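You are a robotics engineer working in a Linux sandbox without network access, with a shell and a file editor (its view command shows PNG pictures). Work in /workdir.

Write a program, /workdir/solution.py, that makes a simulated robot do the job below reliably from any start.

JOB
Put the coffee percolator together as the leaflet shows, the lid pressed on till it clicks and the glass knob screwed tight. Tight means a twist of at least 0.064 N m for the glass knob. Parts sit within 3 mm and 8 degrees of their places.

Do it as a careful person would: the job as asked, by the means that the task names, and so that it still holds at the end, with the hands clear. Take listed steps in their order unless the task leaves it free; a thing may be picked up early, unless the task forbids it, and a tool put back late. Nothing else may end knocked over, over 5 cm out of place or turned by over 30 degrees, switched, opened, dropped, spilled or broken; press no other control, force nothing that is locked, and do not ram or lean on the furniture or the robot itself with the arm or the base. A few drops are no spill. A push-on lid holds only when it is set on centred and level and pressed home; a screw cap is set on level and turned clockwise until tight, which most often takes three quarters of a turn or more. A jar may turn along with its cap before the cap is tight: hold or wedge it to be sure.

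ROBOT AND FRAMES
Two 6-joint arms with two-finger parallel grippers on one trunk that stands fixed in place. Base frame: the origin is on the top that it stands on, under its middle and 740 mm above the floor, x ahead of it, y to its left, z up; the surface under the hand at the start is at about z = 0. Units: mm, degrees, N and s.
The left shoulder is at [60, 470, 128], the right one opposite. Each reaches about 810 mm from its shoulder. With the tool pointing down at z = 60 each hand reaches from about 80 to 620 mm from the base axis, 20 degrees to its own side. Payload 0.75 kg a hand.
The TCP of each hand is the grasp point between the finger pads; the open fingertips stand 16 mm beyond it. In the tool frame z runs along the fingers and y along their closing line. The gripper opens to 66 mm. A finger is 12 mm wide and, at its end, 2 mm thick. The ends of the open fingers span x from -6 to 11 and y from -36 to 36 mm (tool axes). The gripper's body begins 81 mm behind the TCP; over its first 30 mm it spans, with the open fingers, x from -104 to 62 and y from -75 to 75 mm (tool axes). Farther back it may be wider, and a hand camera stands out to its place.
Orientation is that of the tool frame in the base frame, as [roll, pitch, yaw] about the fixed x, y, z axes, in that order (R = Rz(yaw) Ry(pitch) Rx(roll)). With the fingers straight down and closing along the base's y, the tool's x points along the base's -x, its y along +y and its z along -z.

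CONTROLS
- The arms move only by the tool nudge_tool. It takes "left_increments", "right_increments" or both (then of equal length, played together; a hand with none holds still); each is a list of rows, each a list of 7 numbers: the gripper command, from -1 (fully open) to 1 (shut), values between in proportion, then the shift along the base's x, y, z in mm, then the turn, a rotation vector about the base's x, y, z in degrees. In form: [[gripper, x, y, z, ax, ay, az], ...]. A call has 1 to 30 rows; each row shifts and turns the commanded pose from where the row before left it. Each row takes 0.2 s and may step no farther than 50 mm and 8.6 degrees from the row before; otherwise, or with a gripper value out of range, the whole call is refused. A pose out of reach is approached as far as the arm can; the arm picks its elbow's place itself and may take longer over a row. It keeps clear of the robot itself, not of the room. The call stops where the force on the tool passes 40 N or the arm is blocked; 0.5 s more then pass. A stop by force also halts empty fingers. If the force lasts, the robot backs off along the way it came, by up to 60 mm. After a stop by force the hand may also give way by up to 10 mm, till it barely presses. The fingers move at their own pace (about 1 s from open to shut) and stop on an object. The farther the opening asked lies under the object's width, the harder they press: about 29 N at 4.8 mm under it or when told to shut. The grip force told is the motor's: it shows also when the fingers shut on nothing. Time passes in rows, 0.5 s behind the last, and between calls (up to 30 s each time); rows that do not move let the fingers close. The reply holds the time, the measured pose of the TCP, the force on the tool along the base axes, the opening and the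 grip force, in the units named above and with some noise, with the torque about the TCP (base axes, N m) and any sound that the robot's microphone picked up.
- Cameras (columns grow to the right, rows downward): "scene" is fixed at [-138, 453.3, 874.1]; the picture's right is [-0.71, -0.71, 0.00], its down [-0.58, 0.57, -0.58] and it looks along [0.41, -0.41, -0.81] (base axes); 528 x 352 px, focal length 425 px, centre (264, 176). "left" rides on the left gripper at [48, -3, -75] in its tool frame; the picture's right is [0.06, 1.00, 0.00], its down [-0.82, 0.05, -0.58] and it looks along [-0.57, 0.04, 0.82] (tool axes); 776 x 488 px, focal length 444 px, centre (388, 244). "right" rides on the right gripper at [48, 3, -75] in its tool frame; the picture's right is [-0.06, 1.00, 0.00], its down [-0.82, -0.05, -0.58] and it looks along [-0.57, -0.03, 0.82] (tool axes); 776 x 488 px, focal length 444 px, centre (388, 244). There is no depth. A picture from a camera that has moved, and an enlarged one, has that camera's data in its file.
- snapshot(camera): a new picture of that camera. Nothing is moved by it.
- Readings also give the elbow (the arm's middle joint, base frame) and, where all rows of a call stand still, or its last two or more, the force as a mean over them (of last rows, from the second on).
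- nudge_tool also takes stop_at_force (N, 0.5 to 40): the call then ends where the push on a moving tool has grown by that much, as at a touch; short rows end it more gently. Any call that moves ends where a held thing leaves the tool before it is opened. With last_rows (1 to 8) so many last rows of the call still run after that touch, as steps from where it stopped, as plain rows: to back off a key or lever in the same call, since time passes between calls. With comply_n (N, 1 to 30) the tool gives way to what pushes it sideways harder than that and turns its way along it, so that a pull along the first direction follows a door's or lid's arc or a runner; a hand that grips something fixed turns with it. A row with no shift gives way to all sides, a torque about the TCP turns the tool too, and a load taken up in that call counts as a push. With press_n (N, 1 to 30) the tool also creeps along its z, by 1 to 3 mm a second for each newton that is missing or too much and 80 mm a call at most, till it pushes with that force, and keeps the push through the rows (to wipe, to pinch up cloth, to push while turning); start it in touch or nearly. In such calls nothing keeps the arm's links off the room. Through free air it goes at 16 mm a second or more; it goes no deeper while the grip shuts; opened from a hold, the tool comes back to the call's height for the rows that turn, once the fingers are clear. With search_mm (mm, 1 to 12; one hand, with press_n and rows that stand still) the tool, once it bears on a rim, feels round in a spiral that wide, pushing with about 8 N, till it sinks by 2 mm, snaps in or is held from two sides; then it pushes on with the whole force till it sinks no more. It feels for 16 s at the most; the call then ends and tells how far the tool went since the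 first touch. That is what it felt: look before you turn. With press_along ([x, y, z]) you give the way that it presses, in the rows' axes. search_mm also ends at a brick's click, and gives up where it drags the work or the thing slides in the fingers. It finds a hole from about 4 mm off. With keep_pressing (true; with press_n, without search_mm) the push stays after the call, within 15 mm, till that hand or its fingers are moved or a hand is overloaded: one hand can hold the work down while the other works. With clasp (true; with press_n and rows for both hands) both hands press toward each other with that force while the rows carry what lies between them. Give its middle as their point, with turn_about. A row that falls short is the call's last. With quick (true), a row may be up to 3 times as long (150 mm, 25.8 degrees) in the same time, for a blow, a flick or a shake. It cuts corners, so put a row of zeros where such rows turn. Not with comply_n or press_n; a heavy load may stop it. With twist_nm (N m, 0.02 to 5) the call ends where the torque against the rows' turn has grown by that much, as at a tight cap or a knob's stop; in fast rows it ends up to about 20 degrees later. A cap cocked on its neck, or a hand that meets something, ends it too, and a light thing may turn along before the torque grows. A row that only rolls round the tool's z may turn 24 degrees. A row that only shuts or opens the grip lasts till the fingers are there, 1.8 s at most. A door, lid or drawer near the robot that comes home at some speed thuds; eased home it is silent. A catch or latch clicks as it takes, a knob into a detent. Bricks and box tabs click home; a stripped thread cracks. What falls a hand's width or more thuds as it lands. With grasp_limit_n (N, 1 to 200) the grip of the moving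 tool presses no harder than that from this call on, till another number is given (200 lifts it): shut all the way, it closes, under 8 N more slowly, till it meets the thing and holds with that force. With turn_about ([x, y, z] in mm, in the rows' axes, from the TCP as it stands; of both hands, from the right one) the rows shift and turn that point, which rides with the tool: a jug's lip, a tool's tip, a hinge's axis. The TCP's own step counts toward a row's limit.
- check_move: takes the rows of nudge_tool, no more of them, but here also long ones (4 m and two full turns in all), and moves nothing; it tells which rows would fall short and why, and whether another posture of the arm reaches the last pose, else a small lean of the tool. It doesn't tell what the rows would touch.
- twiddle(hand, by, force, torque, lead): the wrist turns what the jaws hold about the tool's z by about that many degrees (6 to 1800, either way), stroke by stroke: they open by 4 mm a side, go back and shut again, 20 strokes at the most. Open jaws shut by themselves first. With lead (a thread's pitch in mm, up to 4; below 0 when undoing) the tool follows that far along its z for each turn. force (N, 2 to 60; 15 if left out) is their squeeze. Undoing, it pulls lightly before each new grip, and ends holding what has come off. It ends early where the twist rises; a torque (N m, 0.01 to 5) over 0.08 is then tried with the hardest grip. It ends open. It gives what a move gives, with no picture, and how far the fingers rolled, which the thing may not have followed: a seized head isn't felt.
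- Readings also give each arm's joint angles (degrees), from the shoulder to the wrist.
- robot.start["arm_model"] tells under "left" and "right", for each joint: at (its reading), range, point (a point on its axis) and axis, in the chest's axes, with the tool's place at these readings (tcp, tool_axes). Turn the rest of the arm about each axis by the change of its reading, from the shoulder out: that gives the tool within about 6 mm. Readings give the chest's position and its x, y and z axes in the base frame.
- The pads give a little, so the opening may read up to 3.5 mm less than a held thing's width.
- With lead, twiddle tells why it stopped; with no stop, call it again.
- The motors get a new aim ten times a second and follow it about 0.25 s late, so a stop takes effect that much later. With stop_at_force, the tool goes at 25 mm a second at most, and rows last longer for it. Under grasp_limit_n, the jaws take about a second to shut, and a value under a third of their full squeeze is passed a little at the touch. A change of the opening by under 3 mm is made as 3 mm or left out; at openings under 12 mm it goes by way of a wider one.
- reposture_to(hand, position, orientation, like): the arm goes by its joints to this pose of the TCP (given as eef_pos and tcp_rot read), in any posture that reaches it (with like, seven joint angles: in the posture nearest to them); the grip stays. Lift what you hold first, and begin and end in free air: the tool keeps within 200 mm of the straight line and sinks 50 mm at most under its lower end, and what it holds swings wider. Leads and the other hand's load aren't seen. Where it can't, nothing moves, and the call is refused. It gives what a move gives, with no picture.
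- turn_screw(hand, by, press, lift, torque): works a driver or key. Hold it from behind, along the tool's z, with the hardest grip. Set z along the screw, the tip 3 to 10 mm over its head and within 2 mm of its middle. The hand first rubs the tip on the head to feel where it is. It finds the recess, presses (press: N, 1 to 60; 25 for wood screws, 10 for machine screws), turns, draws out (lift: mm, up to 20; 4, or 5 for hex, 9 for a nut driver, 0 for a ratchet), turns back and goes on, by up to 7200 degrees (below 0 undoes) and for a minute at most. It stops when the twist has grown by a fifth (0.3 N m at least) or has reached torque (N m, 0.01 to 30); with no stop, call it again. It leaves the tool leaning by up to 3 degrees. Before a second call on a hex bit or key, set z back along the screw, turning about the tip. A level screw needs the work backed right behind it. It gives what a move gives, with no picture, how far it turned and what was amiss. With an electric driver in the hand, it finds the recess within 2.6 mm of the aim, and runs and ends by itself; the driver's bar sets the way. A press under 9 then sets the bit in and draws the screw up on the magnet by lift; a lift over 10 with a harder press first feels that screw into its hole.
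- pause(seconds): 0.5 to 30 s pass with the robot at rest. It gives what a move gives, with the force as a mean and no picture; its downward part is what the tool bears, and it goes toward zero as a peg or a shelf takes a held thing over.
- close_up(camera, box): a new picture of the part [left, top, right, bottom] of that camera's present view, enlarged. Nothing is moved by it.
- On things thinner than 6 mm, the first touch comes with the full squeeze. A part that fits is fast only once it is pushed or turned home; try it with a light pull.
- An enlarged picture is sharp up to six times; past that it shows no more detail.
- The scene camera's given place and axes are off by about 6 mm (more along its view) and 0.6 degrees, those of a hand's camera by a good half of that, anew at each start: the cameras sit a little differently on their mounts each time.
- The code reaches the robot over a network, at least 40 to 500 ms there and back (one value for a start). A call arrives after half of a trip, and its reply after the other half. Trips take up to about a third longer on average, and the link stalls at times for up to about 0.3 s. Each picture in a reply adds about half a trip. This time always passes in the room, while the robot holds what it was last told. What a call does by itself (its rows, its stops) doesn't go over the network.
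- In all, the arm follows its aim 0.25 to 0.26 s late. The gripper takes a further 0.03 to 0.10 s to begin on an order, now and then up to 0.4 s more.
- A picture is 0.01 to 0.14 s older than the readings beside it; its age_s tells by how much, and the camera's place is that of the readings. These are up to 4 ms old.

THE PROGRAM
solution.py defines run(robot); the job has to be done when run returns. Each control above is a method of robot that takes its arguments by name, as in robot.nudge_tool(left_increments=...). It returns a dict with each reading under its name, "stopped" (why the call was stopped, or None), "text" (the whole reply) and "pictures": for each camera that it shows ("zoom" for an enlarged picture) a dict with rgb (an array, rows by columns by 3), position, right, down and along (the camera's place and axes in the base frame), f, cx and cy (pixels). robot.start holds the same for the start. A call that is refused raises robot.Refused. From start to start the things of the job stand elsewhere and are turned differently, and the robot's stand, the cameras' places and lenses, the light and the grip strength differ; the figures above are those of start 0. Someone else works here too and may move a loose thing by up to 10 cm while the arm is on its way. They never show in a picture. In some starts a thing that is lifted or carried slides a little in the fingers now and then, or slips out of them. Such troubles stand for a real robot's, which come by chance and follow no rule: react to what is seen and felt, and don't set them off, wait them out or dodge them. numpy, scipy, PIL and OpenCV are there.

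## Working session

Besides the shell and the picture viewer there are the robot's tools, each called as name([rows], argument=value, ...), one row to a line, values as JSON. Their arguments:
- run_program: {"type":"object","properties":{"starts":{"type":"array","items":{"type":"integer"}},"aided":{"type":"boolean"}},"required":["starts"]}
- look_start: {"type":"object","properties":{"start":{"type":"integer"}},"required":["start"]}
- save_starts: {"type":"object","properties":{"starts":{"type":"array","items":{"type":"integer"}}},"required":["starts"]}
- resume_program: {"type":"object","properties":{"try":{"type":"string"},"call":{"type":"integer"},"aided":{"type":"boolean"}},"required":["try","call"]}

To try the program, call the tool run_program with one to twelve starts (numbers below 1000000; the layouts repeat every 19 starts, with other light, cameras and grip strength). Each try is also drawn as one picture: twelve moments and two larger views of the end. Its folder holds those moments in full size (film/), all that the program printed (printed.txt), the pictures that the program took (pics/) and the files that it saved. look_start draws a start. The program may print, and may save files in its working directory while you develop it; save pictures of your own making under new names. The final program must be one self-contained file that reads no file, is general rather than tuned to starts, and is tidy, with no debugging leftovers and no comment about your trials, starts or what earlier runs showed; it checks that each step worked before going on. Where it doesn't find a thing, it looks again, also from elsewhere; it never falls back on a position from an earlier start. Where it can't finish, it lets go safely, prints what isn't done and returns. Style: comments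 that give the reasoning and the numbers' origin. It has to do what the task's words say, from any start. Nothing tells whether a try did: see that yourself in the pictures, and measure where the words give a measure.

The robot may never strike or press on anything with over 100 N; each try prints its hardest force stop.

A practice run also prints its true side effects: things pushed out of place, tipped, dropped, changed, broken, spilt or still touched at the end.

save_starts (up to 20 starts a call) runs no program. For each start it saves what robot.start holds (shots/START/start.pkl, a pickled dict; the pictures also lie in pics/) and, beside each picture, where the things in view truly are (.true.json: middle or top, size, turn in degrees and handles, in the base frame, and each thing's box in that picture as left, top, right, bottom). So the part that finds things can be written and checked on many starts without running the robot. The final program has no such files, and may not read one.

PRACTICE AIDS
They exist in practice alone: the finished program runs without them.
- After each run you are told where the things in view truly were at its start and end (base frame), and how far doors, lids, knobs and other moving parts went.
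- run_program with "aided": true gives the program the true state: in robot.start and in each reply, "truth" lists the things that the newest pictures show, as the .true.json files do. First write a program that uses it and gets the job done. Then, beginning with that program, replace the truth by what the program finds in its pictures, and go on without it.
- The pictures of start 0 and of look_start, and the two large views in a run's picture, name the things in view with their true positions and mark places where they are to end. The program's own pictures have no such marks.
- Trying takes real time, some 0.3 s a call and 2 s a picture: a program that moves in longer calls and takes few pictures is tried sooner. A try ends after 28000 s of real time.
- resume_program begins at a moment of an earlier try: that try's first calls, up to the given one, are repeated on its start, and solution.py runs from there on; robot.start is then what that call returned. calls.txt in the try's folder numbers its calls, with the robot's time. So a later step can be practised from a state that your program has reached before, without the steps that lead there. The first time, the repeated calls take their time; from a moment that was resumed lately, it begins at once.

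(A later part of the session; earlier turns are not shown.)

```bash
cd /workdir; cat src/c_arm.py
```

```text
# ---------------------------------------------------------------------------
# The arms.
# ---------------------------------------------------------------------------

JOINT_AXES = np.eye(3)[[2, 1, 1, 0, 1, 0]]
TOOL_AT_REST = np.array([[0, 0, 1.0], [0, 1, 0], [-1, 0, 0]])
# The joints' ranges, narrowed so that the elbow stays bent and clear of what stands
# behind the shoulder, and the wrist is never straight.
LOWEST = np.array([-170, -52, 35, -85, 10, -172])
HIGHEST = np.array([170, 66, 170, 85, 122, 172])
SHOULDER, WRIST = [1], [3, 4]
# Where parts are held: mid-pad, 6 mm from the fingers' ends (tool frame).
PAD = np.array([2.5, 0, 10.5])

TRAY = 5.0  # height of the trays' floors

Shot = namedtuple("Shot", "raw joints opening")
Fix = namedtuple("Fix", "name joints point axis height weight")


def tool_axes(heading, tilt):
    """The tool pointing down with its camera looking toward the heading, then tilted that way."""
    return turn([0, 0, heading]) @ turn([0, -tilt, 0]) @ np.diag([-1.0, 1, -1])


def camera_axes(raw):
    return np.array([raw["right"], raw["down"], raw["along"]]).T


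class Linkage:
    """An arm's geometry, and what lies between its readings and its true pose."""

    # Zero errors of five joints, sag of four (degrees), turn of the camera on its
    # mount (degrees) and height of the shoulder (mm): how large each may be.
    DOUBT = np.array([2, 2, 2.5, 2.5, 2.5, 1, 1, 1, 1, 0.4, 0.4, 0.4, 2])

    def __init__(self, start, side):
        model = start["arm_model"][side]
        points = np.array(model["point"])
        upper = points[3] - points[1]
        self.shoulder = points[1] + np.round(start["chest position"])
        self.upper, self.fore = np.linalg.norm(upper), np.linalg.norm(points[5] - points[3])
        self.hand = np.linalg.norm(model["tcp"] - points[5])
        # The elbow stands off the upper arm's line by this angle.
        self.crank = 90 - model["at"][1] - np.degrees(np.arcsin(upper[2] / self.upper))
        self.links = np.zeros((6, 3))
        self.links[1] = turn([0, self.crank, 0]) @ UP * self.upper
        self.links[3, 0], self.links[5, 0] = self.fore, self.hand
        self.errors = np.zeros(len(self.DOUBT))
        self.origin = np.zeros(3)

    def chain(self, joints):
        """The pose that the readings give for these joints, and what a weight at the TCP asks of each."""
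        place, axes, hinges = self.shoulder, np.eye(3), []
        for axis, degrees, link in zip(JOINT_AXES, joints - [0, 0, 90, 0, 0, 0], self.links):
            hinges.append((place, axes @ axis))
            axes = axes @ turn(axis * degrees)
            place = place + axes @ link
        levers = [(place - at)[0] * axis[1] - (place - at)[1] * axis[0] for at, axis in hinges]
        return place, axes @ TOOL_AT_REST, np.array(levers)

    def solve(self, place, axes):
        """The joints for a pose as the readings give it, elbow up; out of reach, the arm is straight."""
        wrist = place - self.hand * axes[:, 2] - self.shoulder
        out, span = flat(wrist), np.linalg.norm(wrist)
        cosine = (self.upper ** 2 + span ** 2 - self.fore ** 2) / (2 * self.upper * span)
        lift = np.arctan2(wrist[2], out) + np.arccos(np.clip(cosine, -1, 1))
        slope = bearing([out - self.upper * np.cos(lift), wrist[2] - self.upper * np.sin(lift)])
        forearm = turn([0, 0, bearing(wrist)]) @ turn([0, -slope, 0])
        rest = Rotation.from_matrix(forearm.T @ axes @ TOOL_AT_REST.T).as_euler("XYX", degrees=True)
        shoulder = 90 - self.crank - np.degrees(lift)
        return np.array([bearing(wrist), shoulder, 90 - shoulder - slope, *rest])

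    def bend(self, joints):
        """What each joint truly has beyond its reading; sag goes with the lever, per 400 mm."""
        return np.r_[0, self.errors[:5]] + np.r_[0, self.errors[5:9], 0] * self.chain(joints)[2] / 400

    def pose(self, joints):
        place, axes, _ = self.chain(joints + self.bend(joints))
        return place + self.origin + self.errors[12] * UP, axes

    def joints(self, place, axes):
        true = self.solve(place - self.origin - self.errors[12] * UP, axes)
        return true - self.bend(true - self.bend(true))

    def room(self, place, axes):
        """Degrees left to the nearest joint limit; below 0 the pose can't be had."""
        joints = self.joints(place, axes)
        return min((joints - LOWEST).min(), (HIGHEST - joints).min())

    def outward(self, point):
        return bearing(point - self.shoulder)


class Arm:
    """Moves, grip and camera of one arm, in true coordinates as far as they are known."""

    def __init__(self, robot, side):
        self.robot, self.side = robot, side
        self.sign = 1 if side == "left" else -1
        self.linkage = Linkage(robot.start, side)
        self.read(robot.start)
        self.lens = robot.start["pictures"][side]
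        place, axes, _ = self.linkage.chain(self.joints)
        self.mount = axes.T @ (self.lens["position"] - place), axes.T @ camera_axes(self.lens)
        self.mount_shift, self.seen = np.zeros(3), []
        self.grip, self.held = -1.0, None
        # A soft joint with friction comes to rest at its aim plus a bias, short of that by
        # a dead band.  Both are learnt move by move (degrees; one Kalman filter a joint).
        # The first two joints of the wrist have next to no dead band.
        self.aim, self.bias = self.joints, np.zeros(6)
        self.band = np.array([0.4, 0.6, 0.4, 0.04, 0.04, 0.3])
        self.spread = np.array([np.diag([1, (band / 3) ** 2]) for band in self.band])

    def read(self, reply):
        self.reply, self.rested = reply, False
        axes = Rotation.from_euler("xyz", reply[self.side + "_tcp_rot"], degrees=True).as_matrix()
        self.joints = self.linkage.solve(np.array(reply[self.side + "_eef_pos"]), axes)
        self.opening = reply[self.side + "_gripper_width"]

    @property
    def axes(self):
        return self.linkage.pose(self.joints)[1]

    def where(self, point=PAD):
        """Where a point of the tool frame is."""
        place, axes = self.linkage.pose(self.joints)
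        return place + axes @ point

    # -- moving

    def send(self, rows, **options):
        rows = [[float(self.grip), *map(float, row)] for row in rows]
        self.read(self.robot.nudge_tool(**{self.side + "_increments": rows}, **options))
        return self.reply["stopped"]

    def forget_aim(self):
        """After a stop or a press the robot's aim is somewhere near where the arm is."""
        self.aim = self.joints - self.bias
        self.spread[:, 0, 0] += 1

    def follow(self, path, idle=(), **options):
        """Go through the joint positions, leading each joint by its dead band.

        Idle joints are aimed at the middle of theirs, where they stick best."""
        start = before = self.joints
        lead = np.clip(self.aim + self.bias - start, -self.band, self.band)
        lead[list(idle)] = 0
        place, axes, _ = self.linkage.chain(self.aim)
        rows = []
        for joints in path:
            lead = np.clip(lead + 30 * (joints - before), -self.band, self.band)
            before, self.aim = joints, joints - self.bias + lead
            new_place, new_axes, _ = self.linkage.chain(self.aim)
            row = np.r_[new_place - place, turn_of(new_axes @ axes.T)]
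            pieces = 1 + int(max(np.linalg.norm(row[:3]) / 49, np.linalg.norm(row[3:]) / 8.5))
            rows += [row / pieces] * pieces
            place, axes = new_place, new_axes
        for first in range(0, len(rows), 30):
            if self.send(rows[first:first + 30], **options):
                self.forget_aim()
                raise Trouble(f"the {self.side} arm was stopped: {self.reply['stopped']}")
        self.learn(self.joints - start, lead / self.band)

    def learn(self, moved, leads):
        far = np.abs(moved).max()
        for j, lead in enumerate(leads):
            # The bias is mostly sag, which changes as the arm travels.
            self.spread[j] += np.diag([(0.01 * far) ** 2 + 0.03 ** 2, (0.003 * far * self.band[j]) ** 2])
            surprise = self.joints[j] - self.aim[j] - self.bias[j] + lead * self.band[j]
            # Only a joint that slid, or one that stuck although it was led, tells anything.
            if (abs(moved[j]) > 0.05 or abs(surprise) > 0.25 if j in WRIST else
                    abs(lead) > 0.99 and (moved[j] * lead > 0.12 or surprise * lead < 0)):
                row = np.array([1, -lead])
                # Each move ends some 0.17 degrees off by chance; that is averaged, not chased.
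                gain = self.spread[j] @ row / (row @ self.spread[j] @ row + 0.17 ** 2)
                self.bias[j] += gain[0] * surprise
                self.band[j] = max(0.03, self.band[j] + gain[1] * surprise)
                self.spread[j] -= np.outer(gain, row @ self.spread[j])

    def go(self, goal, axes=None, point=PAD, pace=25.0, **options):
        """Bring a point of the tool to the goal, at up to "pace" mm a row.

        The way is an arc about the shoulder, and the tool turns about the vertical the way
        round that the wrist allows, so what it holds stays upright."""
        axes = self.axes if axes is None else axes
        ends, leans = [], []
        for place, frame in ((self.where(point), self.axes), (goal, axes)):
            heading, outward = bearing(frame[:, 1]) - 90, self.linkage.outward(place)
            roll = self.linkage.joints(place - frame @ point, frame)[5]
            ends.append([flat(place - self.linkage.shoulder), outward, place[2],
                         wrap(heading - outward + roll) - roll])
            leans.append(turn([0, 0, -heading]) @ frame)

        def pose_at(share):
            out, outward, height, aside = np.add(ends[0], share * np.subtract(ends[1], ends[0]))
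            frame = turn([0, 0, outward + aside]) @ turn(share * turn_of(leans[1] @ leans[0].T)) @ leans[0]
            place = self.linkage.shoulder * LEVEL + turn([0, 0, outward]) @ [out, 0, height]
            return place - frame @ point, frame

        # Rows are eased in and out, which makes the middle ones half as long again.
        poses = [pose_at(share) for share in np.linspace(0, 1, 9)]
        rows = 1 + int(12 * max(max(np.linalg.norm(a[0] - b[0]) / pace,
                                    np.linalg.norm(turn_of(a[1] @ b[1].T)) / 6)
                                for a, b in zip(poses, poses[1:])))
        legs = 1 + rows // 30
        shares = np.linspace(0, 1, rows // legs + 2)[1:]
        for leg in range(legs):
            self.follow([self.linkage.joints(*pose_at((leg + s * s * (3 - 2 * s)) / legs)) for s in shares],
                        **options)

    def leaning(self, goal, axes, point=PAD):
        """These axes, leant away from the shoulder by as little as brings the goal within reach."""
        hinge = turn([0, 0, self.linkage.outward(goal)]) @ [0, -1, 0]
        for degrees in range(15):
            leant = turn(degrees * hinge) @ axes
            if self.linkage.room(goal - leant @ point, leant) >= 0:
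                return leant
        return axes

    def rise(self, height, **options):
        """Go straight up by that much, or as far toward it as the arm reaches."""
        place, axes = self.linkage.pose(self.joints)
        while height > 0 and self.linkage.room(place + height * UP, axes) < -3:
            height -= 5
        if height > 0:
            self.go(self.where() + height * UP, **options)

    def edge(self, goal, point, joints, rows=1, **options):
        """Bring a point of the tool to the goal by these joints alone, the others left stuck."""
        def place(change):
            tried = self.joints.copy()
            tried[joints] += change
            tcp, axes = self.linkage.pose(tried)
            return tcp + axes @ point

        # Two joints can only set it level-wise.
        counts = LEVEL if len(joints) == 2 else 1
        change = np.zeros(6)
        change[joints] = least_squares(lambda c: (place(c) - goal) * counts, np.zeros(len(joints))).x
        self.follow([self.joints + change * (k + 1) / rows for k in range(rows)],
                    set(range(6)) - set(joints), **options)

    def settle(self, goal, axes, point=PAD, within=0.8, height_within=1.5):
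        """Creep up on a pose.  The wrist has far less friction, so it does the last millimetres."""
        for _ in range(6):
            miss = goal - self.where(point)
            if flat(miss) > 3.5 or abs(miss[2]) > 12 or np.linalg.norm(turn_of(axes @ self.axes.T)) > 1.5:
                self.go(goal, axes, point, pace=10)
            elif abs(miss[2]) > height_within:
                self.edge(goal, point, SHOULDER + WRIST, 2)
            elif flat(miss) > within:
                self.edge(goal, point, WRIST)
            else:
                break

    def open(self, width):
        self.grip, self.held = max(1 - width / 33, -1), None
        self.send([[0] * 6])

    def shut(self):
        self.grip = 1
        self.send([[0] * 6])

    # -- looking

    def camera(self, joints):
        """The camera's true place and axes; its mount turns about the pads, which fix its place."""
        place, axes = self.linkage.pose(joints)
        twist = turn(self.linkage.errors[9:12])
        return place + axes @ (PAD + twist @ (self.mount[0] + self.mount_shift - PAD)), axes @ twist @ self.mount[1]

    def shoot(self, centre=None, radius=None):
        """A new picture, enlarged to a ball about the centre if one is given."""
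        size = np.array([776, 488])
        if not self.rested:
            # The joints creep on for a moment after a move.
            self.read(self.robot.pause(seconds=0.6))
            self.rested = True
        if centre is None:
            raw = self.robot.snapshot(camera=self.side)["pictures"][self.side]
        else:
            whole = Picture(self.lens, *self.camera(self.joints))
            half = size / 2 * np.clip(radius * whole.scale(centre) / (size[1] / 2), 1 / 6, 1)
            middle = np.clip(whole.project(centre), half, size - half)
            box = [float(v) for v in (*(middle - half), *(middle + half))]
            raw = self.robot.close_up(camera=self.side, box=box)["pictures"]["zoom"]
        self.note_shot(raw["position"] - camera_axes(raw) @ self.mount[1].T @ self.mount[0], camera_axes(raw) @ self.mount[1].T)
        return Shot(raw, self.joints, self.opening)

    def view(self, shot):
        picture = Picture(shot.raw, *self.camera(shot.joints))
        self.mask(picture, shot.joints, shot.opening)
        return picture

    def mask(self, picture, joints, opening):
        place, axes = self.linkage.pose(joints)
        for corners in on_fingers(FINGER, opening) + on_fingers(FINGER_MOUNT, opening):
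            picture.hide(place + corners @ axes.T)

    def look(self, centre=None, radius=None):
        return self.view(self.shoot(centre, radius))

    def find_fingers(self, shots):
        """Correct the camera's place on its mount, which is some mm off, by where the fingers show."""
        found = sorted((finger_shift(Picture(shot.raw, *self.mount), shot.opening) for shot in shots),
                       key=lambda result: -result[1])
        self.mount_shift = -np.median([shift for shift, _ in found[:3]], axis=0)

    def remember(self, name, shot, sighting):
        """Keep a sighting of a part at rest, in the camera's own frame, to calibrate on."""
        place, axes = self.camera(shot.joints)
        ring_height = SHAPES[name][0].z
        self.seen.append(Fix(name, shot.joints, axes.T @ (sighting.foot + ring_height * sighting.axis - place),
                             axes.T @ sighting.axis, ring_height + (0 if name == "pot" else TRAY),
                             sighting.match * sighting.seen ** 2))

    def calibrate(self):
        """Find the linkage's errors: a part stands upright, at a known height, and in one place."""
        def misses(errors, fixes):
            self.linkage.errors = errors
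            rows = []
            for fix in fixes:
                place, axes = self.camera(fix.joints)
                rows.append([*(place + axes @ fix.point - fix.height * UP), *np.degrees(axes @ fix.axis)[:2] / 0.6])
            rows, names = np.array(rows), np.array([fix.name for fix in fixes])
            weights = np.array([fix.weight for fix in fixes])
            for name in set(names):
                rows[names == name, :2] -= np.average(rows[names == name, :2], 0, weights[names == name])
            return rows * weights[:, None]

        def solve(fixes):
            return least_squares(lambda e: np.r_[misses(e, fixes).ravel(), e / self.linkage.DOUBT],
                                 self.linkage.errors, loss="soft_l1", max_nfev=30).x

        # The worst sighting is left out while it misses by over 4 mm: a mistake, or a thing moved.
        fixes = list(self.seen)
        while True:
            if len(fixes) < 3:
                raise Trouble(f"the {self.side} camera sees too few parts")
            sizes = np.linalg.norm(misses(solve(fixes), fixes), axis=1)
            if sizes.max() < 4:
                return sizes
            del fixes[sizes.argmax()]
```

```bash
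cd /workdir; cat src/d_job.py
```

```text
# ---------------------------------------------------------------------------
# The job.
# ---------------------------------------------------------------------------

RIM = 135.0  # height of the pot
TIP = 140.0  # height of the stem's tip once it stands in the pot

# radius, height: the part's size.  hold, width: how high over its foot it is gripped,
# and how wide it is there.  tilt: the tool's, leaning away from the shoulder for reach
# with the camera on the upper side, from where it looks down on the part.
# entry: the height of its foot at which it meets what it goes on or into.
# release: the height at which it is let go; the fingers fit 30 mm into the pot, and
# what is threaded on the stem slides the rest.  seat: the height at which it ends.
Part = namedtuple("Part", "radius height hold width tilt entry release seat")
PARTS = {
    "stem": Part(25, 135, 116, 8, -20, 10, 5.5, 5),
    "spring": Part(7.5, 16, 10, 15, -28, TIP, 102, 55),
    "basket": Part(44, 42, 33, 14, -28, TIP, 78, 71),
    "filter": Part(38.5, 16, 11, 22, -24, 112, 101, 74),
    "spreader": Part(47, 19, 15.3, 18, -28, TIP, 111, 108),
    "lid": Part(58, 32, 25, 36, -16, RIM, 129, 127.5),
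    "knob": Part(18, 32, 18.5, 32, 0, 159, 156, 153),
}
LARGE = ["pot", "lid", "spreader", "basket", "filter"]
RADIUS = {"pot": 55, **{name: part.radius for name, part in PARTS.items()}}

# Survey poses of the left arm (mirrored for the right): x, y, how far the camera is turned
# from looking outward, tilt.  They cover its half of the table and work every wrist joint.
SURVEY = [(115, 235, 75, -12), (230, 260, 55, -15), (240, 200, 160, -20), (210, 320, -50, -15),
          (170, 100, -5, -10), (270, 100, -20, -10)]
# Views of the pot's mouth: degrees off the vertical toward the shoulder, distance, the tool's
# tilt, and the camera's turns to choose from.  The second is from above, the last from afar.
SIDEWAYS, ABOVE, AFAR = (35, 210, 0, [-15, 15]), (12, 180, -33, [-165, 165]), (55, 300, 18, [0])

# The outside of the gripper's body, as the task gives it, and of the wrist behind it.
BODY = np.array([[x, y, z] for x in (-104, -50, 0, 62) for y in (-75, 0, 75) for z in (-81, -111)]
                + [[x, y, -200] for x in (-45, 45) for y in (-45, 45)])


def ring(centre, radius, axis=UP):
    u, v = across(axis, np.array([1.0, 0, 0]))
    around = np.linspace(0, 2 * np.pi, 24, endpoint=False)[:, None]
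    return centre + radius * (np.cos(around) * u + np.sin(around) * v)


def good(sighting, match=0.6):
    return sighting.match >= match and sighting.seen >= 0.15


def upright(name, sighting):
    """The sighting stood on end about its main circle, which is what is measured best."""
    return sighting._replace(foot=sighting.foot + SHAPES[name][0].z * (sighting.axis - UP), axis=UP)


class Job:
    def __init__(self, robot):
        self.robot = robot
        self.arms = [Arm(robot, "left"), Arm(robot, "right")]
        self.lying = {}          # where the parts stand that are not in yet
        self.pot = None          # the middle of the pot's foot
        self.tip = np.zeros(3)   # the stem's tip off the pot's axis
        self.done = []

    def other(self, arm):
        return self.arms[arm is self.arms[0]]

    # -- finding things

    def take_station(self, arm, station):
        x, y, aside, tilt = station
        place = np.array([x, y * arm.sign, 240.0])
        arm.go(place, tool_axes(arm.linkage.outward(place) + aside * arm.sign, tilt), pace=35)

    def tour(self, arm):
        shots = []
        for station in SURVEY:
            self.take_station(arm, station)
            shots.append(arm.shoot())
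        return shots

    @staticmethod
    def sweep(arm, picture, name, heights, count, lean):
        """Search one picture over the arm's half of the table, or for the pot over its middle."""
        middle = np.array([240.0, 0 if name == "pot" else 240 * arm.sign, 0])
        return search(picture, name, middle, 200, heights, count, lean)

    def learn_arm(self, arm, shots):
        """Calibrate the arm on the large parts; until then they seem up to 25 mm and 6 degrees off."""
        arm.find_fingers(shots)
        for shot in shots:
            picture, kept = arm.view(shot), {}
            found = [(name, sighting) for name in LARGE
                     for sighting in self.sweep(arm, picture, name, range(-20, 31, 10), 2, 5)]
            for name, sighting in sorted(found, key=lambda pair: -pair[1].match):
                # One thing in the picture is one part: the one that it matches best.
                ray = unit(sighting.foot + SHAPES[name][0].z * sighting.axis - picture.position)
                if good(sighting, 0.72) and name not in kept and all(angle(ray, r) > 6 for r in kept.values()):
                    kept[name] = ray
                    arm.remember(name, shot, sighting)
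        arm.calibrate()
        pots = self.votes("pot", [(arm, shots)], range(-15, 16, 10), 3)
        if not pots:
            raise Trouble("the pot is not to be seen")
        # It is at the pot that the arm has to be most exact.
        for view in (ABOVE, SIDEWAYS, AFAR):
            self.watch(arm, pots[0].foot * LEVEL + RIM * UP, view)
            shots.append(arm.shoot(pots[0].foot * LEVEL + RIM * UP, 85))
            for sighting in search(arm.view(shots[-1]), "pot", pots[0].foot * LEVEL, 30, range(-15, 16, 6), 2, 3)[:1]:
                if good(sighting):
                    arm.remember("pot", shots[-1], sighting)
        arm.calibrate()
        self.take_station(arm, SURVEY[0])
        return self.votes("pot", [(arm, shots[-3:])], [0])[0].foot

    def votes(self, name, tours, heights, lean=0.5):
        """The places where a part shows, the one that most pictures agree on first."""
        taken = {} if name == "pot" else {"pot": self.pot, **{key: s.foot for key, s in self.lying.items()}}
        found = [upright(name, s) for arm, shots in tours for shot in shots
                 for s in self.sweep(arm, arm.view(shot), name, heights, 2 if name in LARGE else 5, lean)]
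        found = [s for s in found if good(s, 0.5) and min(heights) - 7 < s.foot[2] < max(heights) + 7
                 and all(key == name or flat(s.foot - foot) > RADIUS[key] for key, foot in taken.items())]
        places = []
        while found:
            groups = [[t for t in found if flat(t.foot - s.foot) < 8] for s in found]
            group = max(groups, key=lambda members: sum(t.match ** 3 for t in members))
            places.append(Sighting(np.median([t.foot for t in group], axis=0), UP,
                                   sum(t.match ** 3 for t in group), len(group)))
            found = [s for s in found if flat(s.foot - places[-1].foot) > 15]
        return places

    def survey(self):
        self.take_station(self.arms[1], SURVEY[0])
        tours, pots = [], []
        for arm in self.arms:
            shots = self.tour(arm)
            tours.append((arm, list(shots)))
            pots.append(self.learn_arm(arm, shots))
        # Both arms are to mean the same place by the same numbers, at least near the pot.
        self.pot = (pots[0] + pots[1]) / 2 * LEVEL
        for arm, pot in zip(self.arms, pots):
            arm.linkage.origin += (self.pot - pot) * LEVEL
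        for name in sorted(PARTS, key=lambda key: -RADIUS[key]):
            places = self.votes(name, tours, [TRAY])
            if places:
                self.lying[name] = places[0]

    # -- choosing poses

    def clearance(self, arm, place, axes, opening, but=None):
        """The least gap between the hand at this pose and what stands about, in mm."""
        fingers = np.concatenate(on_fingers(FINGER[:5], opening))
        points = place + np.r_[BODY, fingers] @ axes.T
        # Each as an upright cylinder: the arm's base, the camera's pole, the parts.
        things = [(arm.linkage.shoulder, 75, 190), (arm.linkage.shoulder, 115, 25), (np.zeros(3), 45, 400)]
        things += [(thing.foot, RADIUS[name], thing.foot[2] + PARTS[name].height)
                   for name, thing in self.lying.items() if name != but]
        if but != "pot":
            # Handle and spout reach 101 mm from the pot's axis, whichever way they point.
            things += [(self.pot, 101, RIM), (self.pot, 58, 160)]
        gaps = [np.maximum(np.hypot(*(points - centre)[:, :2].T) - radius, points[:, 2] - top).min()
                for centre, radius, top in things]
        # The leaflet stands at least 70 mm behind the parts and leans back by one in two.
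        return min(*gaps, (self.front + 70 + 0.5 * points[:, 2] - points[:, 0]).min())

    def worth(self, arm, axes, places, point, opening, but):
        """How well the tool, so turned, reaches all the places and keeps clear; below -500 not at all."""
        tcps = [place - axes @ point for place in places]
        room = min(arm.linkage.room(tcp, axes) for tcp in tcps)
        gap = min(self.clearance(arm, tcp, axes, opening, but) for tcp in tcps)
        return (min(gap, 30) + 0.5 * min(room, 12) + (room < 0) * (10 * room - 1000)
                - 0.05 * abs(arm.linkage.joints(tcps[0], axes)[3]))

    @staticmethod
    def watch(arm, target, view):
        slant, distance, tilt, asides = view
        outward = arm.linkage.outward(target)
        eye = target + turn([0, 0, outward]) @ turn([0, -slant, 0]) @ UP * distance
        axes = tool_axes(outward + min(asides, key=lambda aside: abs(aside + arm.joints[5])), tilt)
        goal = eye + axes @ (PAD - arm.mount[0])
        arm.go(goal, arm.leaning(goal, axes))

    def stand_by(self, arm):
        """Wait on the arm's own side, looking at the pot's mouth between the open fingers."""
        self.watch(arm, self.pot + RIM * UP, AFAR)

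    # -- single steps

    def sight(self, arm, name, guess, reach, rise=2.0, lean=0.5, match=0.55):
        """Measure a part in an enlarged picture; None if it is not within reach of the guess."""
        part = PARTS[name]
        picture = arm.look(guess.foot + part.height / 2 * guess.axis,
                           max(part.radius, 0.35 * part.height) + reach + 4)
        if name == "spring":
            rise, lean = 0.1, 0.1
        found = [fit(picture, SHAPES[name], guess.foot, guess.axis, min(4.0, 0.3 * part.radius), lean, rise)]
        found += search(picture, name, guess.foot, reach, [0], 2, lean, guess.axis)
        best = max(found, key=lambda s: s.match * min(s.seen, 0.3))
        return best if good(best, match) else None

    def sight_pot(self, arm):
        """Bring the pot's place up to date; returns its rim's middle as this camera has it."""
        for radius, half in ((68, 10), (200, 130), (68, 10)):
            picture = arm.look(self.pot + RIM * UP, radius)
            found = search(picture, "pot", self.pot, half, [-3, 3], 2, 1.0)
            if found and good(found[0]):
                rim = found[0].foot + RIM * found[0].axis
                if half == 10:
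                    return picture, rim
                self.pot = rim * LEVEL
        raise Trouble("the pot is not to be seen")

    def pick(self, arm, name, tried):
        part, thing = PARTS[name], self.lying[name]
        opening = part.width + (14 if name == "spring" else 26)
        high = max(160 - part.hold, 65)
        eye = arm.mount[0] + arm.mount_shift - PAD
        tilt = -bearing([-eye[2], eye[0]]) if part.tilt == -28 else part.tilt

        def plan():
            grip = thing.foot + part.hold * thing.axis
            options = [turn(swing(UP, thing.axis)) @ tool_axes(arm.linkage.outward(grip) + aside, tilt)
                       for aside in range(-165, 166, 15)]
            worths = [self.worth(arm, axes, [grip, grip + high * UP], PAD, opening, name)
                      - 15 * any(abs(axes[:, 1] @ old[:, 1]) > 0.8 for old in tried) for axes in options]
            if max(worths) < -500:
                raise Trouble(f"the {name} is out of reach")
            self.note("heading", np.argmax(worths) * 15 - 165, max(worths))
            return grip, options[np.argmax(worths)]

        grip, axes = plan()
        tried.append(axes)
        arm.open(66)
        arm.go(grip + high * UP, axes)
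        for gap, reach in ((high, 15), (part.height - part.hold + 25, 6), (0, 4)):
            if gap < high:
                if gap == 0:
                    arm.open(opening)
                arm.go(grip + gap * UP, axes, pace=12)
                if gap == 0:
                    arm.settle(grip, axes, within=1.5)
            thing = self.sight(arm, name, thing, reach, 3.0, 5.0 if name == "knob" else 0.7)
            if thing is None:
                raise Trouble(f"the {name} is not where it was")
            self.lying[name] = thing
            grip = thing.foot + part.hold * thing.axis
        arm.settle(grip, axes, within=0.9, height_within=0.9)
        place, axes = arm.linkage.pose(arm.joints)
        arm.shut()
        if not part.width - 4.5 < arm.opening < part.width + 1.5:
            raise Trouble(f"the grip on the {name} is {arm.opening} mm wide")
        arm.held = (axes.T @ (thing.foot - place)) * [1, 0, 1], axes.T @ thing.axis
        del self.lying[name]
        arm.rise(high)
        self.check_hold(arm, name)

    @staticmethod
    def holding(arm):
        foot, axis = arm.held
        return Sighting(arm.where(foot), arm.axes @ axis, 0, 0)

    def check_hold(self, arm, name):
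        seen = self.sight(arm, name, self.holding(arm), 5, 2.0, 2.0, 0.45)
        if seen is None:
            raise Trouble(f"the {name} is not seen in the hand")
        place, axes = arm.linkage.pose(arm.joints)
        arm.held = axes.T @ (seen.foot - place), axes.T @ seen.axis

    def note(self, *what):
        pass

    def sight_tip(self, picture, guess, reach):
        found = [fit(picture, SHAPES["tip"], place, UP, 1.2, 0.1, 0.1)
                 for place in candidates(picture, SHAPES["tip"], guess, UP, reach, [0], 3)]
        found = [s for s in found if good(s, 0.5)]
        return max(found, key=lambda s: s.match * s.seen).foot if found else None

    def locate(self, arm, name, line):
        """The foot of the line that the held part has to go down, as its own camera has it."""
        held = self.holding(arm)
        if name in ("stem", "knob"):
            under, height = ("pot", 0) if name == "stem" else ("lid", PARTS["lid"].seat)
            picture = arm.look(line + RIM * UP, 70)
            for edge in SHAPES[name]:
                picture.hide(ring(held.foot + edge.z * held.axis, edge.r + 1.5, held.axis))
            seen = fit(picture, SHAPES[under], line + height * UP, UP, 6, 0.3, 3)
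            return upright(under, seen).foot - height * UP if good(seen) else None
        aside = self.tip * (name == "lid")
        picture = arm.look(line + aside + TIP * UP, 16)
        tip = self.sight_tip(picture, line + aside + TIP * UP, 7)
        return None if tip is None else tip - aside - TIP * UP

    def carry(self, arm, name, goal):
        """Bring the held part over the goal, upright; returns the tool's axes for that."""
        foot, axis = arm.held
        # Stand the part upright, then choose how to turn it about the vertical.
        level = turn(swing(arm.axes @ axis, UP)) @ arm.axes
        options = [turn([0, 0, arm.linkage.outward(goal) + aside - bearing(level[:, 1]) + 90]) @ level
                   for aside in ([-165, 165] if PARTS[name].tilt else [-60, 0, 60])]
        axes = min(options, key=lambda a: abs(arm.linkage.joints(goal - a @ foot, a)[5] - arm.joints[5]))
        here = arm.where(foot) * LEVEL + goal[2] * UP
        back = turn([0, 0, arm.linkage.outward(here) - arm.linkage.outward(goal)])
        arm.go(here, arm.leaning(here, back @ axes, foot), foot)
        arm.go(goal, arm.leaning(goal, axes, foot), foot)
        return axes

    def hover(self, arm, name, line, axes, height, within):
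        """Hold the part upright at this height on the line, which is measured anew."""
        for _ in range(4):
            axes = turn(swing(axes @ arm.held[1], UP)) @ axes
            goal = line + height * UP
            arm.settle(goal, arm.leaning(goal, axes, arm.held[0]), arm.held[0], within, 2)
            # Deep in the pot the stem's foot can't be told from the ring that it goes into.
            if height > 100:
                self.check_hold(arm, name)
            seen = self.locate(arm, name, line)
            self.note(name, "line", seen, None if seen is None else arm.where(arm.held[0]) - seen - height * UP)
            if seen is None:
                raise Trouble(f"the place for the {name} is not where it was")
            line = seen
            if flat(arm.where(arm.held[0]) - line) < within + 1 and angle(self.holding(arm).axis, UP) < 1.5:
                break
        return line, axes

    def put(self, arm, name):
        part = PARTS[name]
        threaded = name not in ("stem", "lid", "knob")
        line = self.pot + self.tip * threaded
        over = max(part.entry, TIP) + 12
        axes = self.carry(arm, name, line + (over + 8) * UP)
        line, axes = self.hover(arm, name, line, axes, over, 2)
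        depth = max(part.entry - 9, part.release)
        for _ in range(5):
            line, axes = self.hover(arm, name, line, axes, part.entry + 6, 0.8)
            arm.edge(line + depth * UP, arm.held[0], SHOULDER + WRIST, 6)
            miss = arm.where(arm.held[0]) - line - depth * UP
            self.note(name, "entered", miss, arm.reply[arm.side + "_wrist_force"])
            if name != "stem":
                self.check_hold(arm, name)
                seen = self.locate(arm, name, line)
                self.note(name, "line", seen, None if seen is None else arm.where(arm.held[0]) - seen - depth * UP)
            if miss[2] < 4 or not threaded:
                break
        else:
            raise Trouble(f"the {name} doesn't go in")
        if threaded:
            # The stem has 3 mm of play in its well, and goes with the part: leave it in the middle.
            goal = line - self.tip + part.release * UP
            arm.go(goal, axes, arm.held[0], pace=5, stop_at_force=18)
            self.note(name, "down", arm.where(arm.held[0]) - goal, arm.reply[arm.side + "_wrist_force"])
            arm.settle(goal, axes, arm.held[0], 1.0, 3)
        if name == "lid":
            self.press_lid(arm)
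        if name == "knob":
            self.screw(arm)
        arm.open(part.width + 9)
        arm.rise(max(175 - arm.where()[2], 35), pace=12)
        arm.open(66)

    def press_lid(self, arm):
        arm.send([[0] * 6] * 10, press_n=28, press_along=[0, 0, -1])
        arm.forget_aim()
        self.note(arm.reply["text"], arm.where(arm.held[0]))

    def screw(self, arm):
        arm.read(self.robot.twiddle(hand=arm.side, by=720, torque=0.12, lead=2))
        arm.forget_aim()
        self.note(arm.reply["text"])

    def inspect(self, arm, name):
        """Look into the pot from above: how the part lies off its seat, or None if it is not there."""
        part = PARTS[name]
        top = max(RIM, part.seat + part.height)
        self.watch(arm, self.pot + top * UP, ABOVE)
        if name in ("lid", "knob"):
            picture, rim = arm.look(self.pot + RIM * UP, 68), self.pot + RIM * UP
        else:
            picture, rim = self.sight_pot(arm)
            tip = self.sight_tip(picture, rim + (TIP - RIM) * UP, 8)
            self.note("tip", None if tip is None else tip - rim, "rim", rim)
            if tip is not None:
                self.tip = (tip - rim) * LEVEL
        seat = rim + (part.seat - RIM) * UP
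        seen = self.sight(arm, name, Sighting(seat, UP, 0, 0), 5, 5.0, 2.0, 0.2)
        self.note(name, "seated", seen and (seen.foot - seat, angle(seen.axis, UP), seen.match))

    def step(self, name):
        arm = self.arms[int(self.lying[name].foot[1] < self.pot[1])]
        self.pick(arm, name, [])
        self.put(arm, name)
        self.inspect(arm, name)
        self.take_station(arm, SURVEY[0])
        self.done.append(name)

    def run(self):
        self.survey()
        self.front = max(thing.foot[0] for thing in self.lying.values())
        for name in PARTS:
            self.step(name)


def run(robot):
    try:
        Job(robot).run()
    except Trouble as trouble:
        print("Not done:", trouble)
```

```bash
cd /workdir; cat src/z_dev.py; for f in w/mk.sh w/res.py w/lg.sh w/m.py w/last.py w/lib.py w/t2.py w/t3.py; do echo "--- $f"; cat $f; done
```

```text
# ---- development layer
import time, pickle, traceback
np.set_printoptions(precision=2, suppress=True, linewidth=170)
DEV = dict(n=0, log=open("log.txt", "w"), tiles=[], truth={}, robot=None, recs=[])
def dlog(*a):
    print(*a, file=DEV["log"]); DEV["log"].flush()
Job.note = lambda self, *a: dlog("   ", *a)
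_fit = fit
def fit(picture, edges, *a, **k):
    s = _fit(picture, edges, *a, **k)
    if hasattr(picture, "fits"): picture.fits.append((edges, s))
    return s
def flush():
    for n, pic, tag in DEV["tiles"]:
        d = pic.rgb.astype("u1").copy()
        cs, _ = cv2.findContours(pic.free, cv2.RETR_LIST, cv2.CHAIN_APPROX_SIMPLE); cv2.drawContours(d, cs, -1, (255, 0, 255), 1)
        best = {}
        for e, s in pic.fits:
            if id(e) not in best or s.match * min(s.seen, .3) > best[id(e)][1].match * min(best[id(e)][1].seen, .3): best[id(e)] = (e, s)
        txt = tag
        for e, s in best.values():
            txt += " %.2f/%.2f" % (s.match, s.seen)
            for p in pic.project(outline(e, s.foot, s.axis, pic.position)[0]):
                if abs(p).max() < 5000: cv2.circle(d, (int((p[0] - .5) * 16), int((p[1] - .5) * 16)), 22, (255, 0, 0), -1, cv2.LINE_AA, 4)
        cv2.putText(d, "%d %s" % (n, txt), (5, 22), 0, .7, (0, 255, 0), 2)
        cv2.imwrite("d%03d.jpg" % n, d[..., ::-1], [1, 85]); dlog("      pic", n, txt)
    DEV["tiles"] = []
_look = Arm.look
def look(self, *a, **k):
    flush(); shot = self.shoot(*a, **k); pic = self.view(shot); pic.fits = []; DEV["n"] += 1
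    DEV["tiles"].append((DEV["n"], pic, self.side[0] + " " + DEV.get("tag", "")))
    DEV["recs"].append(dict(n=DEV["n"], tag=DEV.get("tag", ""), side=self.side, call=DEV["robot"].calls, pos=pic.position, axes=pic.axes, f=pic.f, c=pic.centre,
                            pose=self.linkage.pose(shot.joints), w=shot.opening, fits=pic.fits, held=self.held))
    return pic
Arm.look = look
def note_shot(self, place, axes):
    p, a, _ = self.linkage.chain(self.joints); dlog("        edge shot", place - p, turn_of(axes @ a.T))
Arm.note_shot = note_shot
def plain(x):
    if isinstance(x, tuple) and hasattr(x, "_fields"): return ("__nt", type(x).__name__, [plain(v) for v in x])
    if isinstance(x, (list, tuple)): return type(x)(plain(v) for v in x)
    if isinstance(x, dict): return {k: plain(v) for k, v in x.items() if k != "pictures"} if "rgb" not in x else dict(x, rgb=x["rgb"].shape)
    if isinstance(x, (Arm, Linkage, Job)): return ("__ob", type(x).__name__, {k: plain(v) for k, v in x.__dict__.items() if k != "robot"})
    return x
def unplain(x, robot):
    if isinstance(x, tuple) and len(x) == 3 and isinstance(x[0], str) and x[0] == "__nt": return globals()[x[1]](*[unplain(v, robot) for v in x[2]])
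    if isinstance(x, tuple) and len(x) == 3 and isinstance(x[0], str) and x[0] == "__ob":
        o = object.__new__(globals()[x[1]]); o.__dict__.update({k: unplain(v, robot) for k, v in x[2].items()}); o.robot = robot; return o
    if isinstance(x, (list, tuple)): return type(x)(unplain(v, robot) for v in x)
    if isinstance(x, dict): return {k: unplain(v, robot) for k, v in x.items()} if "rgb" not in x else dict(x, rgb=np.zeros(x["rgb"], "u1"))
    return x
def dump(job, nm, a):
    if nm != "survey": pickle.dump(plain(job), open("s%04d_%s_%s.pkl" % (DEV["robot"].calls, nm, "".join(x for x in a if isinstance(x, str))), "wb"))
def wrap_step(cls, nm):
    f = getattr(cls, nm)
    def g(self, *a, **k):
        flush(); dump(self, nm, a); names = [x for x in a if isinstance(x, str)]; old = DEV.get("tag", ""); DEV["tag"] = nm + " " + " ".join(names)
        dlog("==", DEV["tag"], "call", DEV["robot"].calls, "t", self.arms[0].reply["clock"], self.arms[1].reply["clock"], "cpu %.0f" % time.process_time())
        try: return f(self, *a, **k)
        except Trouble as t:
            flush(); dlog("!! ", DEV["tag"], t); raise
        finally: flush(); DEV["tag"] = old
    setattr(cls, nm, g)
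for nm in ("survey", "pick", "put", "inspect", "press_lid", "screw", "refind", "let_go"):
    if hasattr(Job, nm): wrap_step(Job, nm)
_cal = Arm.calibrate
def calibrate(self):
    m = _cal(self); dlog("cal", self.side, len(self.seen), len(m), "".join(f.name[0] for f in self.seen), np.round(m, 1), self.linkage.errors, self.mount_shift); return m
Arm.calibrate = calibrate
_votes = Job.votes
def votes(self, name, *a, **k):
    v = _votes(self, name, *a, **k); dlog("votes", name, [(np.round(s.foot).tolist(), round(float(s.match), 2), s.seen) for s in v[:3]]); return v
Job.votes = votes
_sight = Job.sight
def sight(self, arm, name, guess, *a, **k):
    s = _sight(self, arm, name, guess, *a, **k)
    dlog("    sight", name, s and (s.foot, s.foot - guess.foot, np.degrees(s.axis[:2]), round(float(s.match), 2)), "pad", arm.where(), "w", arm.opening); return s
Job.sight = sight
_edge = Arm.edge
def edge(self, goal, point, joints, *a, **k):
    q = self.joints; m0 = goal - self.where(point); _edge(self, goal, point, joints, *a, **k)
    dlog("        edge", joints, m0, "->", goal - self.where(point), "dq", self.joints - q)
Arm.edge = edge
class Proxy:
    def __init__(s, r): s.r = r; s.start = r.start; s.Refused = r.Refused; s.calls = 0; s.last = r.start
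    def __getattr__(s, k):
        def f(**kw):
            s.calls += 1; r = getattr(s.r, k)(**kw)
            if k == "pause": dlog("        edge pause", *[np.array(r[h + "_eef_pos"]) - s.last[h + "_eef_pos"] for h in ("left", "right")])
            if "left_eef_pos" in r: s.last = r
            extra = [l for l in r["text"].split("\n") if not l.startswith(("left", "right", "clock", "chest")) and k not in ("snapshot", "close_up") and l.strip()]
            if extra or r.get("stopped"): dlog("  >>", s.calls, k, r.get("stopped"), " | ".join(extra)[:300])
            return r
        return f
_run = run
def run(robot):
    DEV["robot"] = Proxy(robot)
    try:
        if "RESUME" in globals():
            import base64; DEV["robot"].calls = RESUME[0]
            resumed(unplain(pickle.loads(base64.b64decode(RESUME[1])), DEV["robot"]))
        else: _run(DEV["robot"])
    except Exception: dlog(traceback.format_exc()); print("CRASH", traceback.format_exc()[-150:])
    finally:
        flush(); dlog("end cpu %.0f" % time.process_time())
        for r in DEV["recs"]: r["fits"] = [([tuple(x) for x in e], tuple(s)) for e, s in r["fits"]]
        pickle.dump(DEV["recs"], open("recs.pkl", "wb"))
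--- w/mk.sh
#!/bin/bash
cd /workdir
if [ "$1" = final ]; then cat src/[a-y]_*.py > solution.py; else cat src/[a-z]_*.py > solution.py; fi
python3 -m py_compile solution.py && wc -l solution.py; rm -rf __pycache__
--- w/res.py
# usage: res.py RUN CALL 'code using job'
import sys,glob,base64,os,textwrap
os.system('/workdir/w/mk.sh')
f=sorted(glob.glob('/workdir/runs/%s/s%04d_*.pkl'%(sys.argv[1],int(sys.argv[2]))))[0]; print(f)
open('/workdir/solution.py','a').write("\nRESUME=(%d,%r)\ndef resumed(job):\n    L, R = job.arms\n%s\n"%(int(sys.argv[2]),base64.b64encode(open(f,'rb').read()).decode(),textwrap.indent(sys.argv[3],'    ')))
--- w/lg.sh
#!/bin/bash
grep -v -E "  pic |^        edge" /workdir/runs/$1/log.txt | sed 's/array//g; s/np.float64//g; s/\(\.[0-9][0-9]\)[0-9]*/\1/g; s/  */ /g; s/\[ /[/g; s/[(),]//g' | cut -c1-${2:-190}
--- w/m.py
import sys,cv2,glob; sys.path.insert(0,'/workdir/w')
from plot import grid
d=glob.glob('/workdir/runs/'+sys.argv[1])[0]; ns=[]
for a in sys.argv[2:]:
    ns+=list(range(int(a.split('-')[0]),int(a.split('-')[-1])+1))
import os; ims=[cv2.imread(f"{d}/d{n:03d}.jpg") for n in ns if os.path.exists(f"{d}/d{n:03d}.jpg")]; ims=[i for i in ims if i is not None]
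c=2 if len(ims)<=4 else 3 if len(ims)<=12 else 4
cv2.imwrite('/workdir/w/a.png',grid([cv2.resize(i,None,fx=2/c,fy=2/c,interpolation=cv2.INTER_AREA) for i in ims],c))
--- w/last.py
import cv2,glob,numpy as np,sys
sys.path.insert(0,'/workdir/w')
from plot import grid
k=int(sys.argv[1]); ims=[]
for r in sys.argv[2:]: ims+=[cv2.imread(f) for f in sorted(glob.glob('/workdir/runs/%s/d*.jpg'%r))[-k:]]
c=2 if len(ims)<=4 else 3 if len(ims)<=12 else 4
cv2.imwrite('/workdir/w/a.png',grid([cv2.resize(i,None,fx=2/c,fy=2/c,interpolation=cv2.INTER_AREA) for i in ims],c))
--- w/lib.py
import pickle,glob,sys,time
sys.path.insert(0,'/workdir/w')
for f in sorted(glob.glob('/workdir/src/[a-y]_*.py')): exec(compile(open(f).read(),f,'exec'))
from plot import *
np.set_printoptions(precision=2,suppress=True,linewidth=170)
NAMES={'percolator pot':'pot','pump stem':'stem','coil spring':'spring','coffee basket':'basket','mesh filter':'filter','water spreader':'spreader','percolator lid':'lid','glass knob':'knob'}
def draw(pic,items,mask=True):
    d=pic.rgb.astype('u1').copy()
    if mask:
        cs,_=cv2.findContours(pic.free,cv2.RETR_LIST,cv2.CHAIN_APPROX_SIMPLE); cv2.drawContours(d,cs,-1,(255,0,255),1)
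    for edges,s in items:
        for p in pic.project(outline(edges,s.foot,s.axis,pic.position)[0]):
            if abs(p).max()<5000: cv2.circle(d,(int((p[0]-.5)*16),int((p[1]-.5)*16)),14,(255,0,0),-1,cv2.LINE_AA,4)
    return d[...,::-1].copy()
def rawpic(raw,p,R,w):
    pic=Picture(raw,np.array(raw['position']),np.array([raw['right'],raw['down'],raw['along']]).T)
    for s in (-1,1): pic.hide(p+finger_corners(w,s,2.5)@R.T)
    return pic
def unplain(x, robot=None):
    if isinstance(x, tuple) and len(x) == 3 and isinstance(x[0], str) and x[0] == "__nt": return globals()[x[1]](*[unplain(v, robot) for v in x[2]])
    if isinstance(x, tuple) and len(x) == 3 and isinstance(x[0], str) and x[0] == "__ob":
        o = object.__new__(globals()[x[1]]); o.__dict__.update({k: unplain(v, robot) for k, v in x[2].items()}); o.robot = robot; return o
    if isinstance(x, (list, tuple)): return type(x)(unplain(v, robot) for v in x)
    if isinstance(x, dict): return {k: unplain(v, robot) for k, v in x.items()} if "rgb" not in x else dict(x, rgb=np.zeros(x["rgb"], "u1"))
    return x
def state(run,i=0): return unplain(pickle.load(open(sorted(glob.glob('/workdir/runs/%s/s0*.pkl'%run))[i],'rb')))
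--- w/t2.py
exec(open('/workdir/w/lib.py').read())
import json
def load(run,n):
    R=pickle.load(open('runs/%s/recs.pkl'%run,'rb')); r=[x for x in R if x['n']==n][0]
    best=None
    for f in sorted(glob.glob('runs/%s/pics/*.json'%run)):
        j=json.load(open(f))
        if 'f' in j and abs(j['f']-r['f'])<.06 and abs(j['cx']-r['c'][0])<.06 and abs(j['cy']-r['c'][1])<.06 and np.linalg.norm(np.array(j['position'])-r['pos'])<40: best=f
    j=json.load(open(best)); j['rgb']=cv2.imread(best[:-4]+'png')[...,::-1]
    pic=Picture(j,r['pos'],r['axes']); p,a=r['pose']
    for c in on_fingers(FINGER,r['w'])+on_fingers(FINGER_MOUNT,r['w']): pic.hide(p+c@a.T)
    return pic,r
if __name__=='__main__':
  for run,n in (('014_start3',20),('014_start3',11),('011_start3',30)):
    pic,r=load(run,n); g=[s for e,s in r['fits'] if e[0][0]<3.5]
    if not g: print('no',n); continue
    g=max(g,key=lambda s:s[2])
    for ro,ri in ((3,2.05),(3,2.1),(3.05,2.1),(2.95,2.1),(3,2.15)):
        s=fit(pic,[Edge(ro,0,-LIGHT),Edge(ri,0,LIGHT)],g[0],UP,1.2,.1,.1); print(n,ro,ri,s.foot,round(s.match,2),pic.scale(g[0]).round(1))
--- w/t3.py
exec(open('/workdir/w/lib.py').read())
arms=[a for r in ('015_start3','015_start4','015_start5','015_start6') for a in state(r).arms]
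names=LARGE
def res(x):
    out=[]
    for k,arm in enumerate(arms):
        e=x[5+13*k:18+13*k]; arm.linkage.errors=e; rows=[]
        for fix in arm.seen:
            place,axes=arm.camera(fix.joints)
            rows.append([*(place+axes@fix.point*(1+x[names.index(fix.name)]/100)-fix.height*UP),*np.degrees(axes@fix.axis)[:2]/0.6])
        rows=np.array(rows); nm=np.array([f.name for f in arm.seen]); w=np.array([f.weight for f in arm.seen])
        for n in set(nm): rows[nm==n,:2]-=np.average(rows[nm==n,:2],0,w[nm==n])
        rows=rows*w[:,None]; rows[np.abs(rows).max(1)>30]=0
        out+=[rows.ravel(),e/Linkage.DOUBT]
    return np.concatenate(out)
x0=np.r_[np.zeros(5),np.concatenate([a.linkage.errors for a in arms])]
print((2*(np.sqrt(1+res(x0)**2)-1)).sum()/2)
r=least_squares(res,x0,loss='soft_l1',max_nfev=12); print(r.cost,dict(zip(names,r.x[:5].round(2))),np.sqrt(np.diag(np.linalg.inv(r.jac.T@r.jac))[:5]))
print(r.x[5:].reshape(-1,13))
```

```bash
cd /workdir; ls runs; ls runs/015_start5 | head -50; w/lg.sh 015_start5 170 | tail -60
```

```text
002_start0
003_start0
004_start0
005_start13
005_start2
005_start3
006_start13
006_start16
006_start3
006_start8
007_start13
007_start3
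007_start8
008_start3
009_start3
010_start3
011_start3
012_start3
013_start3
014_start3
014_start4
015_start3
015_start4
015_start5
015_start6
calls.txt
d001.jpg
d002.jpg
d003.jpg
d004.jpg
d005.jpg
d006.jpg
d007.jpg
d008.jpg
d009.jpg
d010.jpg
d011.jpg
d012.jpg
d013.jpg
d014.jpg
d015.jpg
d016.jpg
d017.jpg
d018.jpg
d019.jpg
d020.jpg
d021.jpg
d022.jpg
d023.jpg
d024.jpg
d025.jpg
d026.jpg
d027.jpg
d028.jpg
d029.jpg
d030.jpg
d031.jpg
d032.jpg
d033.jpg
d034.jpg
d035.jpg
d036.jpg
d037.jpg
d038.jpg
d039.jpg
d040.jpg
d041.jpg
d042.jpg
d043.jpg
d044.jpg
d045.jpg
d046.jpg
d047.jpg
d048.jpg
d049.jpg
 sight spreader [169.88 -57.28 131.98] [0.01 0.02 0.13] [0.79 -1.58] 0.88 pad [169.87 -57.24 148.22] w 15.8
 spreader line [170.75 -57.03 -0.06] [-0.87 -0.25 1.04]
 spreader down [-0.02 0.9 -2.08] [0.5 -1.9 1.6]
== inspect spreader call 316 t 641.2 482.1 cpu 38
 tip [-0.15 1.13 5. ] rim [170.89 -57.35 135.18]
 sight spreader [171.21 -57.24 105.92] [0.32 0.12 -2.27] [-0.1  -0.32] 0.88 pad [164.15 -29.58 217.95] w 65.9
 spreader seated [0.32 0.12 -2.27] 0.33 0.88
== pick lid call 323 t 660.9 482.1 cpu 38
 heading 165 35.60
 sight lid [275.58 -252.76 4.17] [0.37 -0.12 -0.87] [-0.09 0.12] 0.98 pad [276.75 -255.49 166.59] w 66.1
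 sight lid [275.49 -253.67 4.13] [-0.08 -0.91 -0.04] [-0.02 0.14] 0.98 pad [274.01 -257.81 62.02] w 66.1
 sight lid [275.47 -253.62 4.19] [-0.02 0.04 0.06] [0.  0.09] 0.98 pad [275.16 -253.64 29.67] w 61.9
 sight lid [276.64 -248.92 140.12] [-0.21 0.12 -0.08] [-0.34 -0.48] 0.91 pad [276.35 -249.33 165.68] w 34.0
== put lid call 340 t 660.9 695.1 cpu 39
 sight lid [171.3  -57.  151.99] [-0.29 0.21 0. ] [0.34 1.35] 0.93 pad [171.42 -56.63 177.55] w 34.0
 lid line [171.54 -56.2 0. ] [-0.24 -0.8 -0.01]
 sight lid [171.49 -55.13 141.52] [0.09 1.52 0.21] [-0.07 -0.15] 0.92 pad [171.44 -55.44 167.09] w 34.0
 lid line [171.46 -55.99 -0.01] [0.04 0.85 0.53]
 lid entered [0.28 1.14 2.78] [-1.2 -1.9 2.8]
 sight lid [171.75 -54.84 131.77] [0.01 -0.  -0.01] [0.16 1.11] 0.95 pad [171.79 -54.58 157.34] w 34.0
 lid line [171.39 -55.65 -0.01] [0.36 0.81 2.78]
== press_lid call 357 t 660.9 716.3 cpu 40
 >> 358 nudge_tool None heard: snap
 clock: 720.5
left_eef_pos: [117.7 234.5 251.5]
left_tcp_rot: [-177.3 -9.6 177.0]
left_wrist_force: [1.4 -2.7 0.9]
left_mean force: [0.74 -2.66 1.56]
left_torque: [0.03 -0.07 -0.03]
left_gripper_width: 65.9
left_grip_force: 0.0
left_joint angles: [68.2 -21.4 0.0 107.7 9.9 95.2 66.1]
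left_elbow: [40.0 520.0 428.9]
right_eef_pos: [171.6 -55.0 159.6]
right_tcp_rot: [-178.3 -18.8 57.7]
right_wrist_force: [-2.3 -8.1 28.2]
right_mean force: [-1.84 -6.28 20.23]
right_torque: [-0.05 -0.12 -0.02]
right_gripper_width: 34.2
right_grip_force: 32.7
right_joint angles: [77.0 3.2 0.0 101.4 -5.4 57.1 -158.7]
right_elbow: [77.0 -396.1 424.1]
right joints allow a turn about the tool's z of: [330.0 -10.0]
chest position: [0.0 -0.0 128.0]
chest axes: [[1.0 0.0 0.00] [0.0 1.0 0.0] [-0.00 0.0 1.0]]
heard: snap [174.75 -46.17 123.6 ]
== inspect lid call 361 t 660.9 725.1 cpu 40
 sight lid [172.78 -49.63 124.11] [2.34 7.49 -3.39] [-0.08 0.21] 0.94 pad [160.76 -89.48 238.35] w 66.1
 lid seated [2.34 7.49 -3.39] 0.22 0.94
== pick knob call 368 t 660.9 745.7 cpu 40
 heading 15 28.69
 sight knob [117.96 -324.58 4.83] [0.15 0.26 0.03] [0.09 0.05] 0.96 pad [111.61 -325.4 169.26] w 66.1
 sight knob [118.63 -325.22 4.42] [0.67 -0.64 -0.41] [0.08 0.1 ] 0.97 pad [118.82 -314.34 58.02] w 66.1
 sight knob [118.85 -325.1  4.67] [0.22 0.12 0.25] [0.02 0.2 ] 0.97 pad [118.6 -325.5 21.97] w 58.0
 sight knob [114.5  -342.9  152.62] [-0.06 -1.  -0.57] [-0.32 0.15] 0.98 pad [114.32 -342.51 171.98] w 32.0
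== put knob call 386 t 660.9 775.6 cpu 40
 sight knob [170.64 -55.91 169.85] [-0.07 0.04 0.11] [-0.26 -1.26] 0.97 pad [170.54 -55.93 189.2 ] w 32.0
 knob line None None
!! put knob the place for the knob is not where it was
end cpu 41
```

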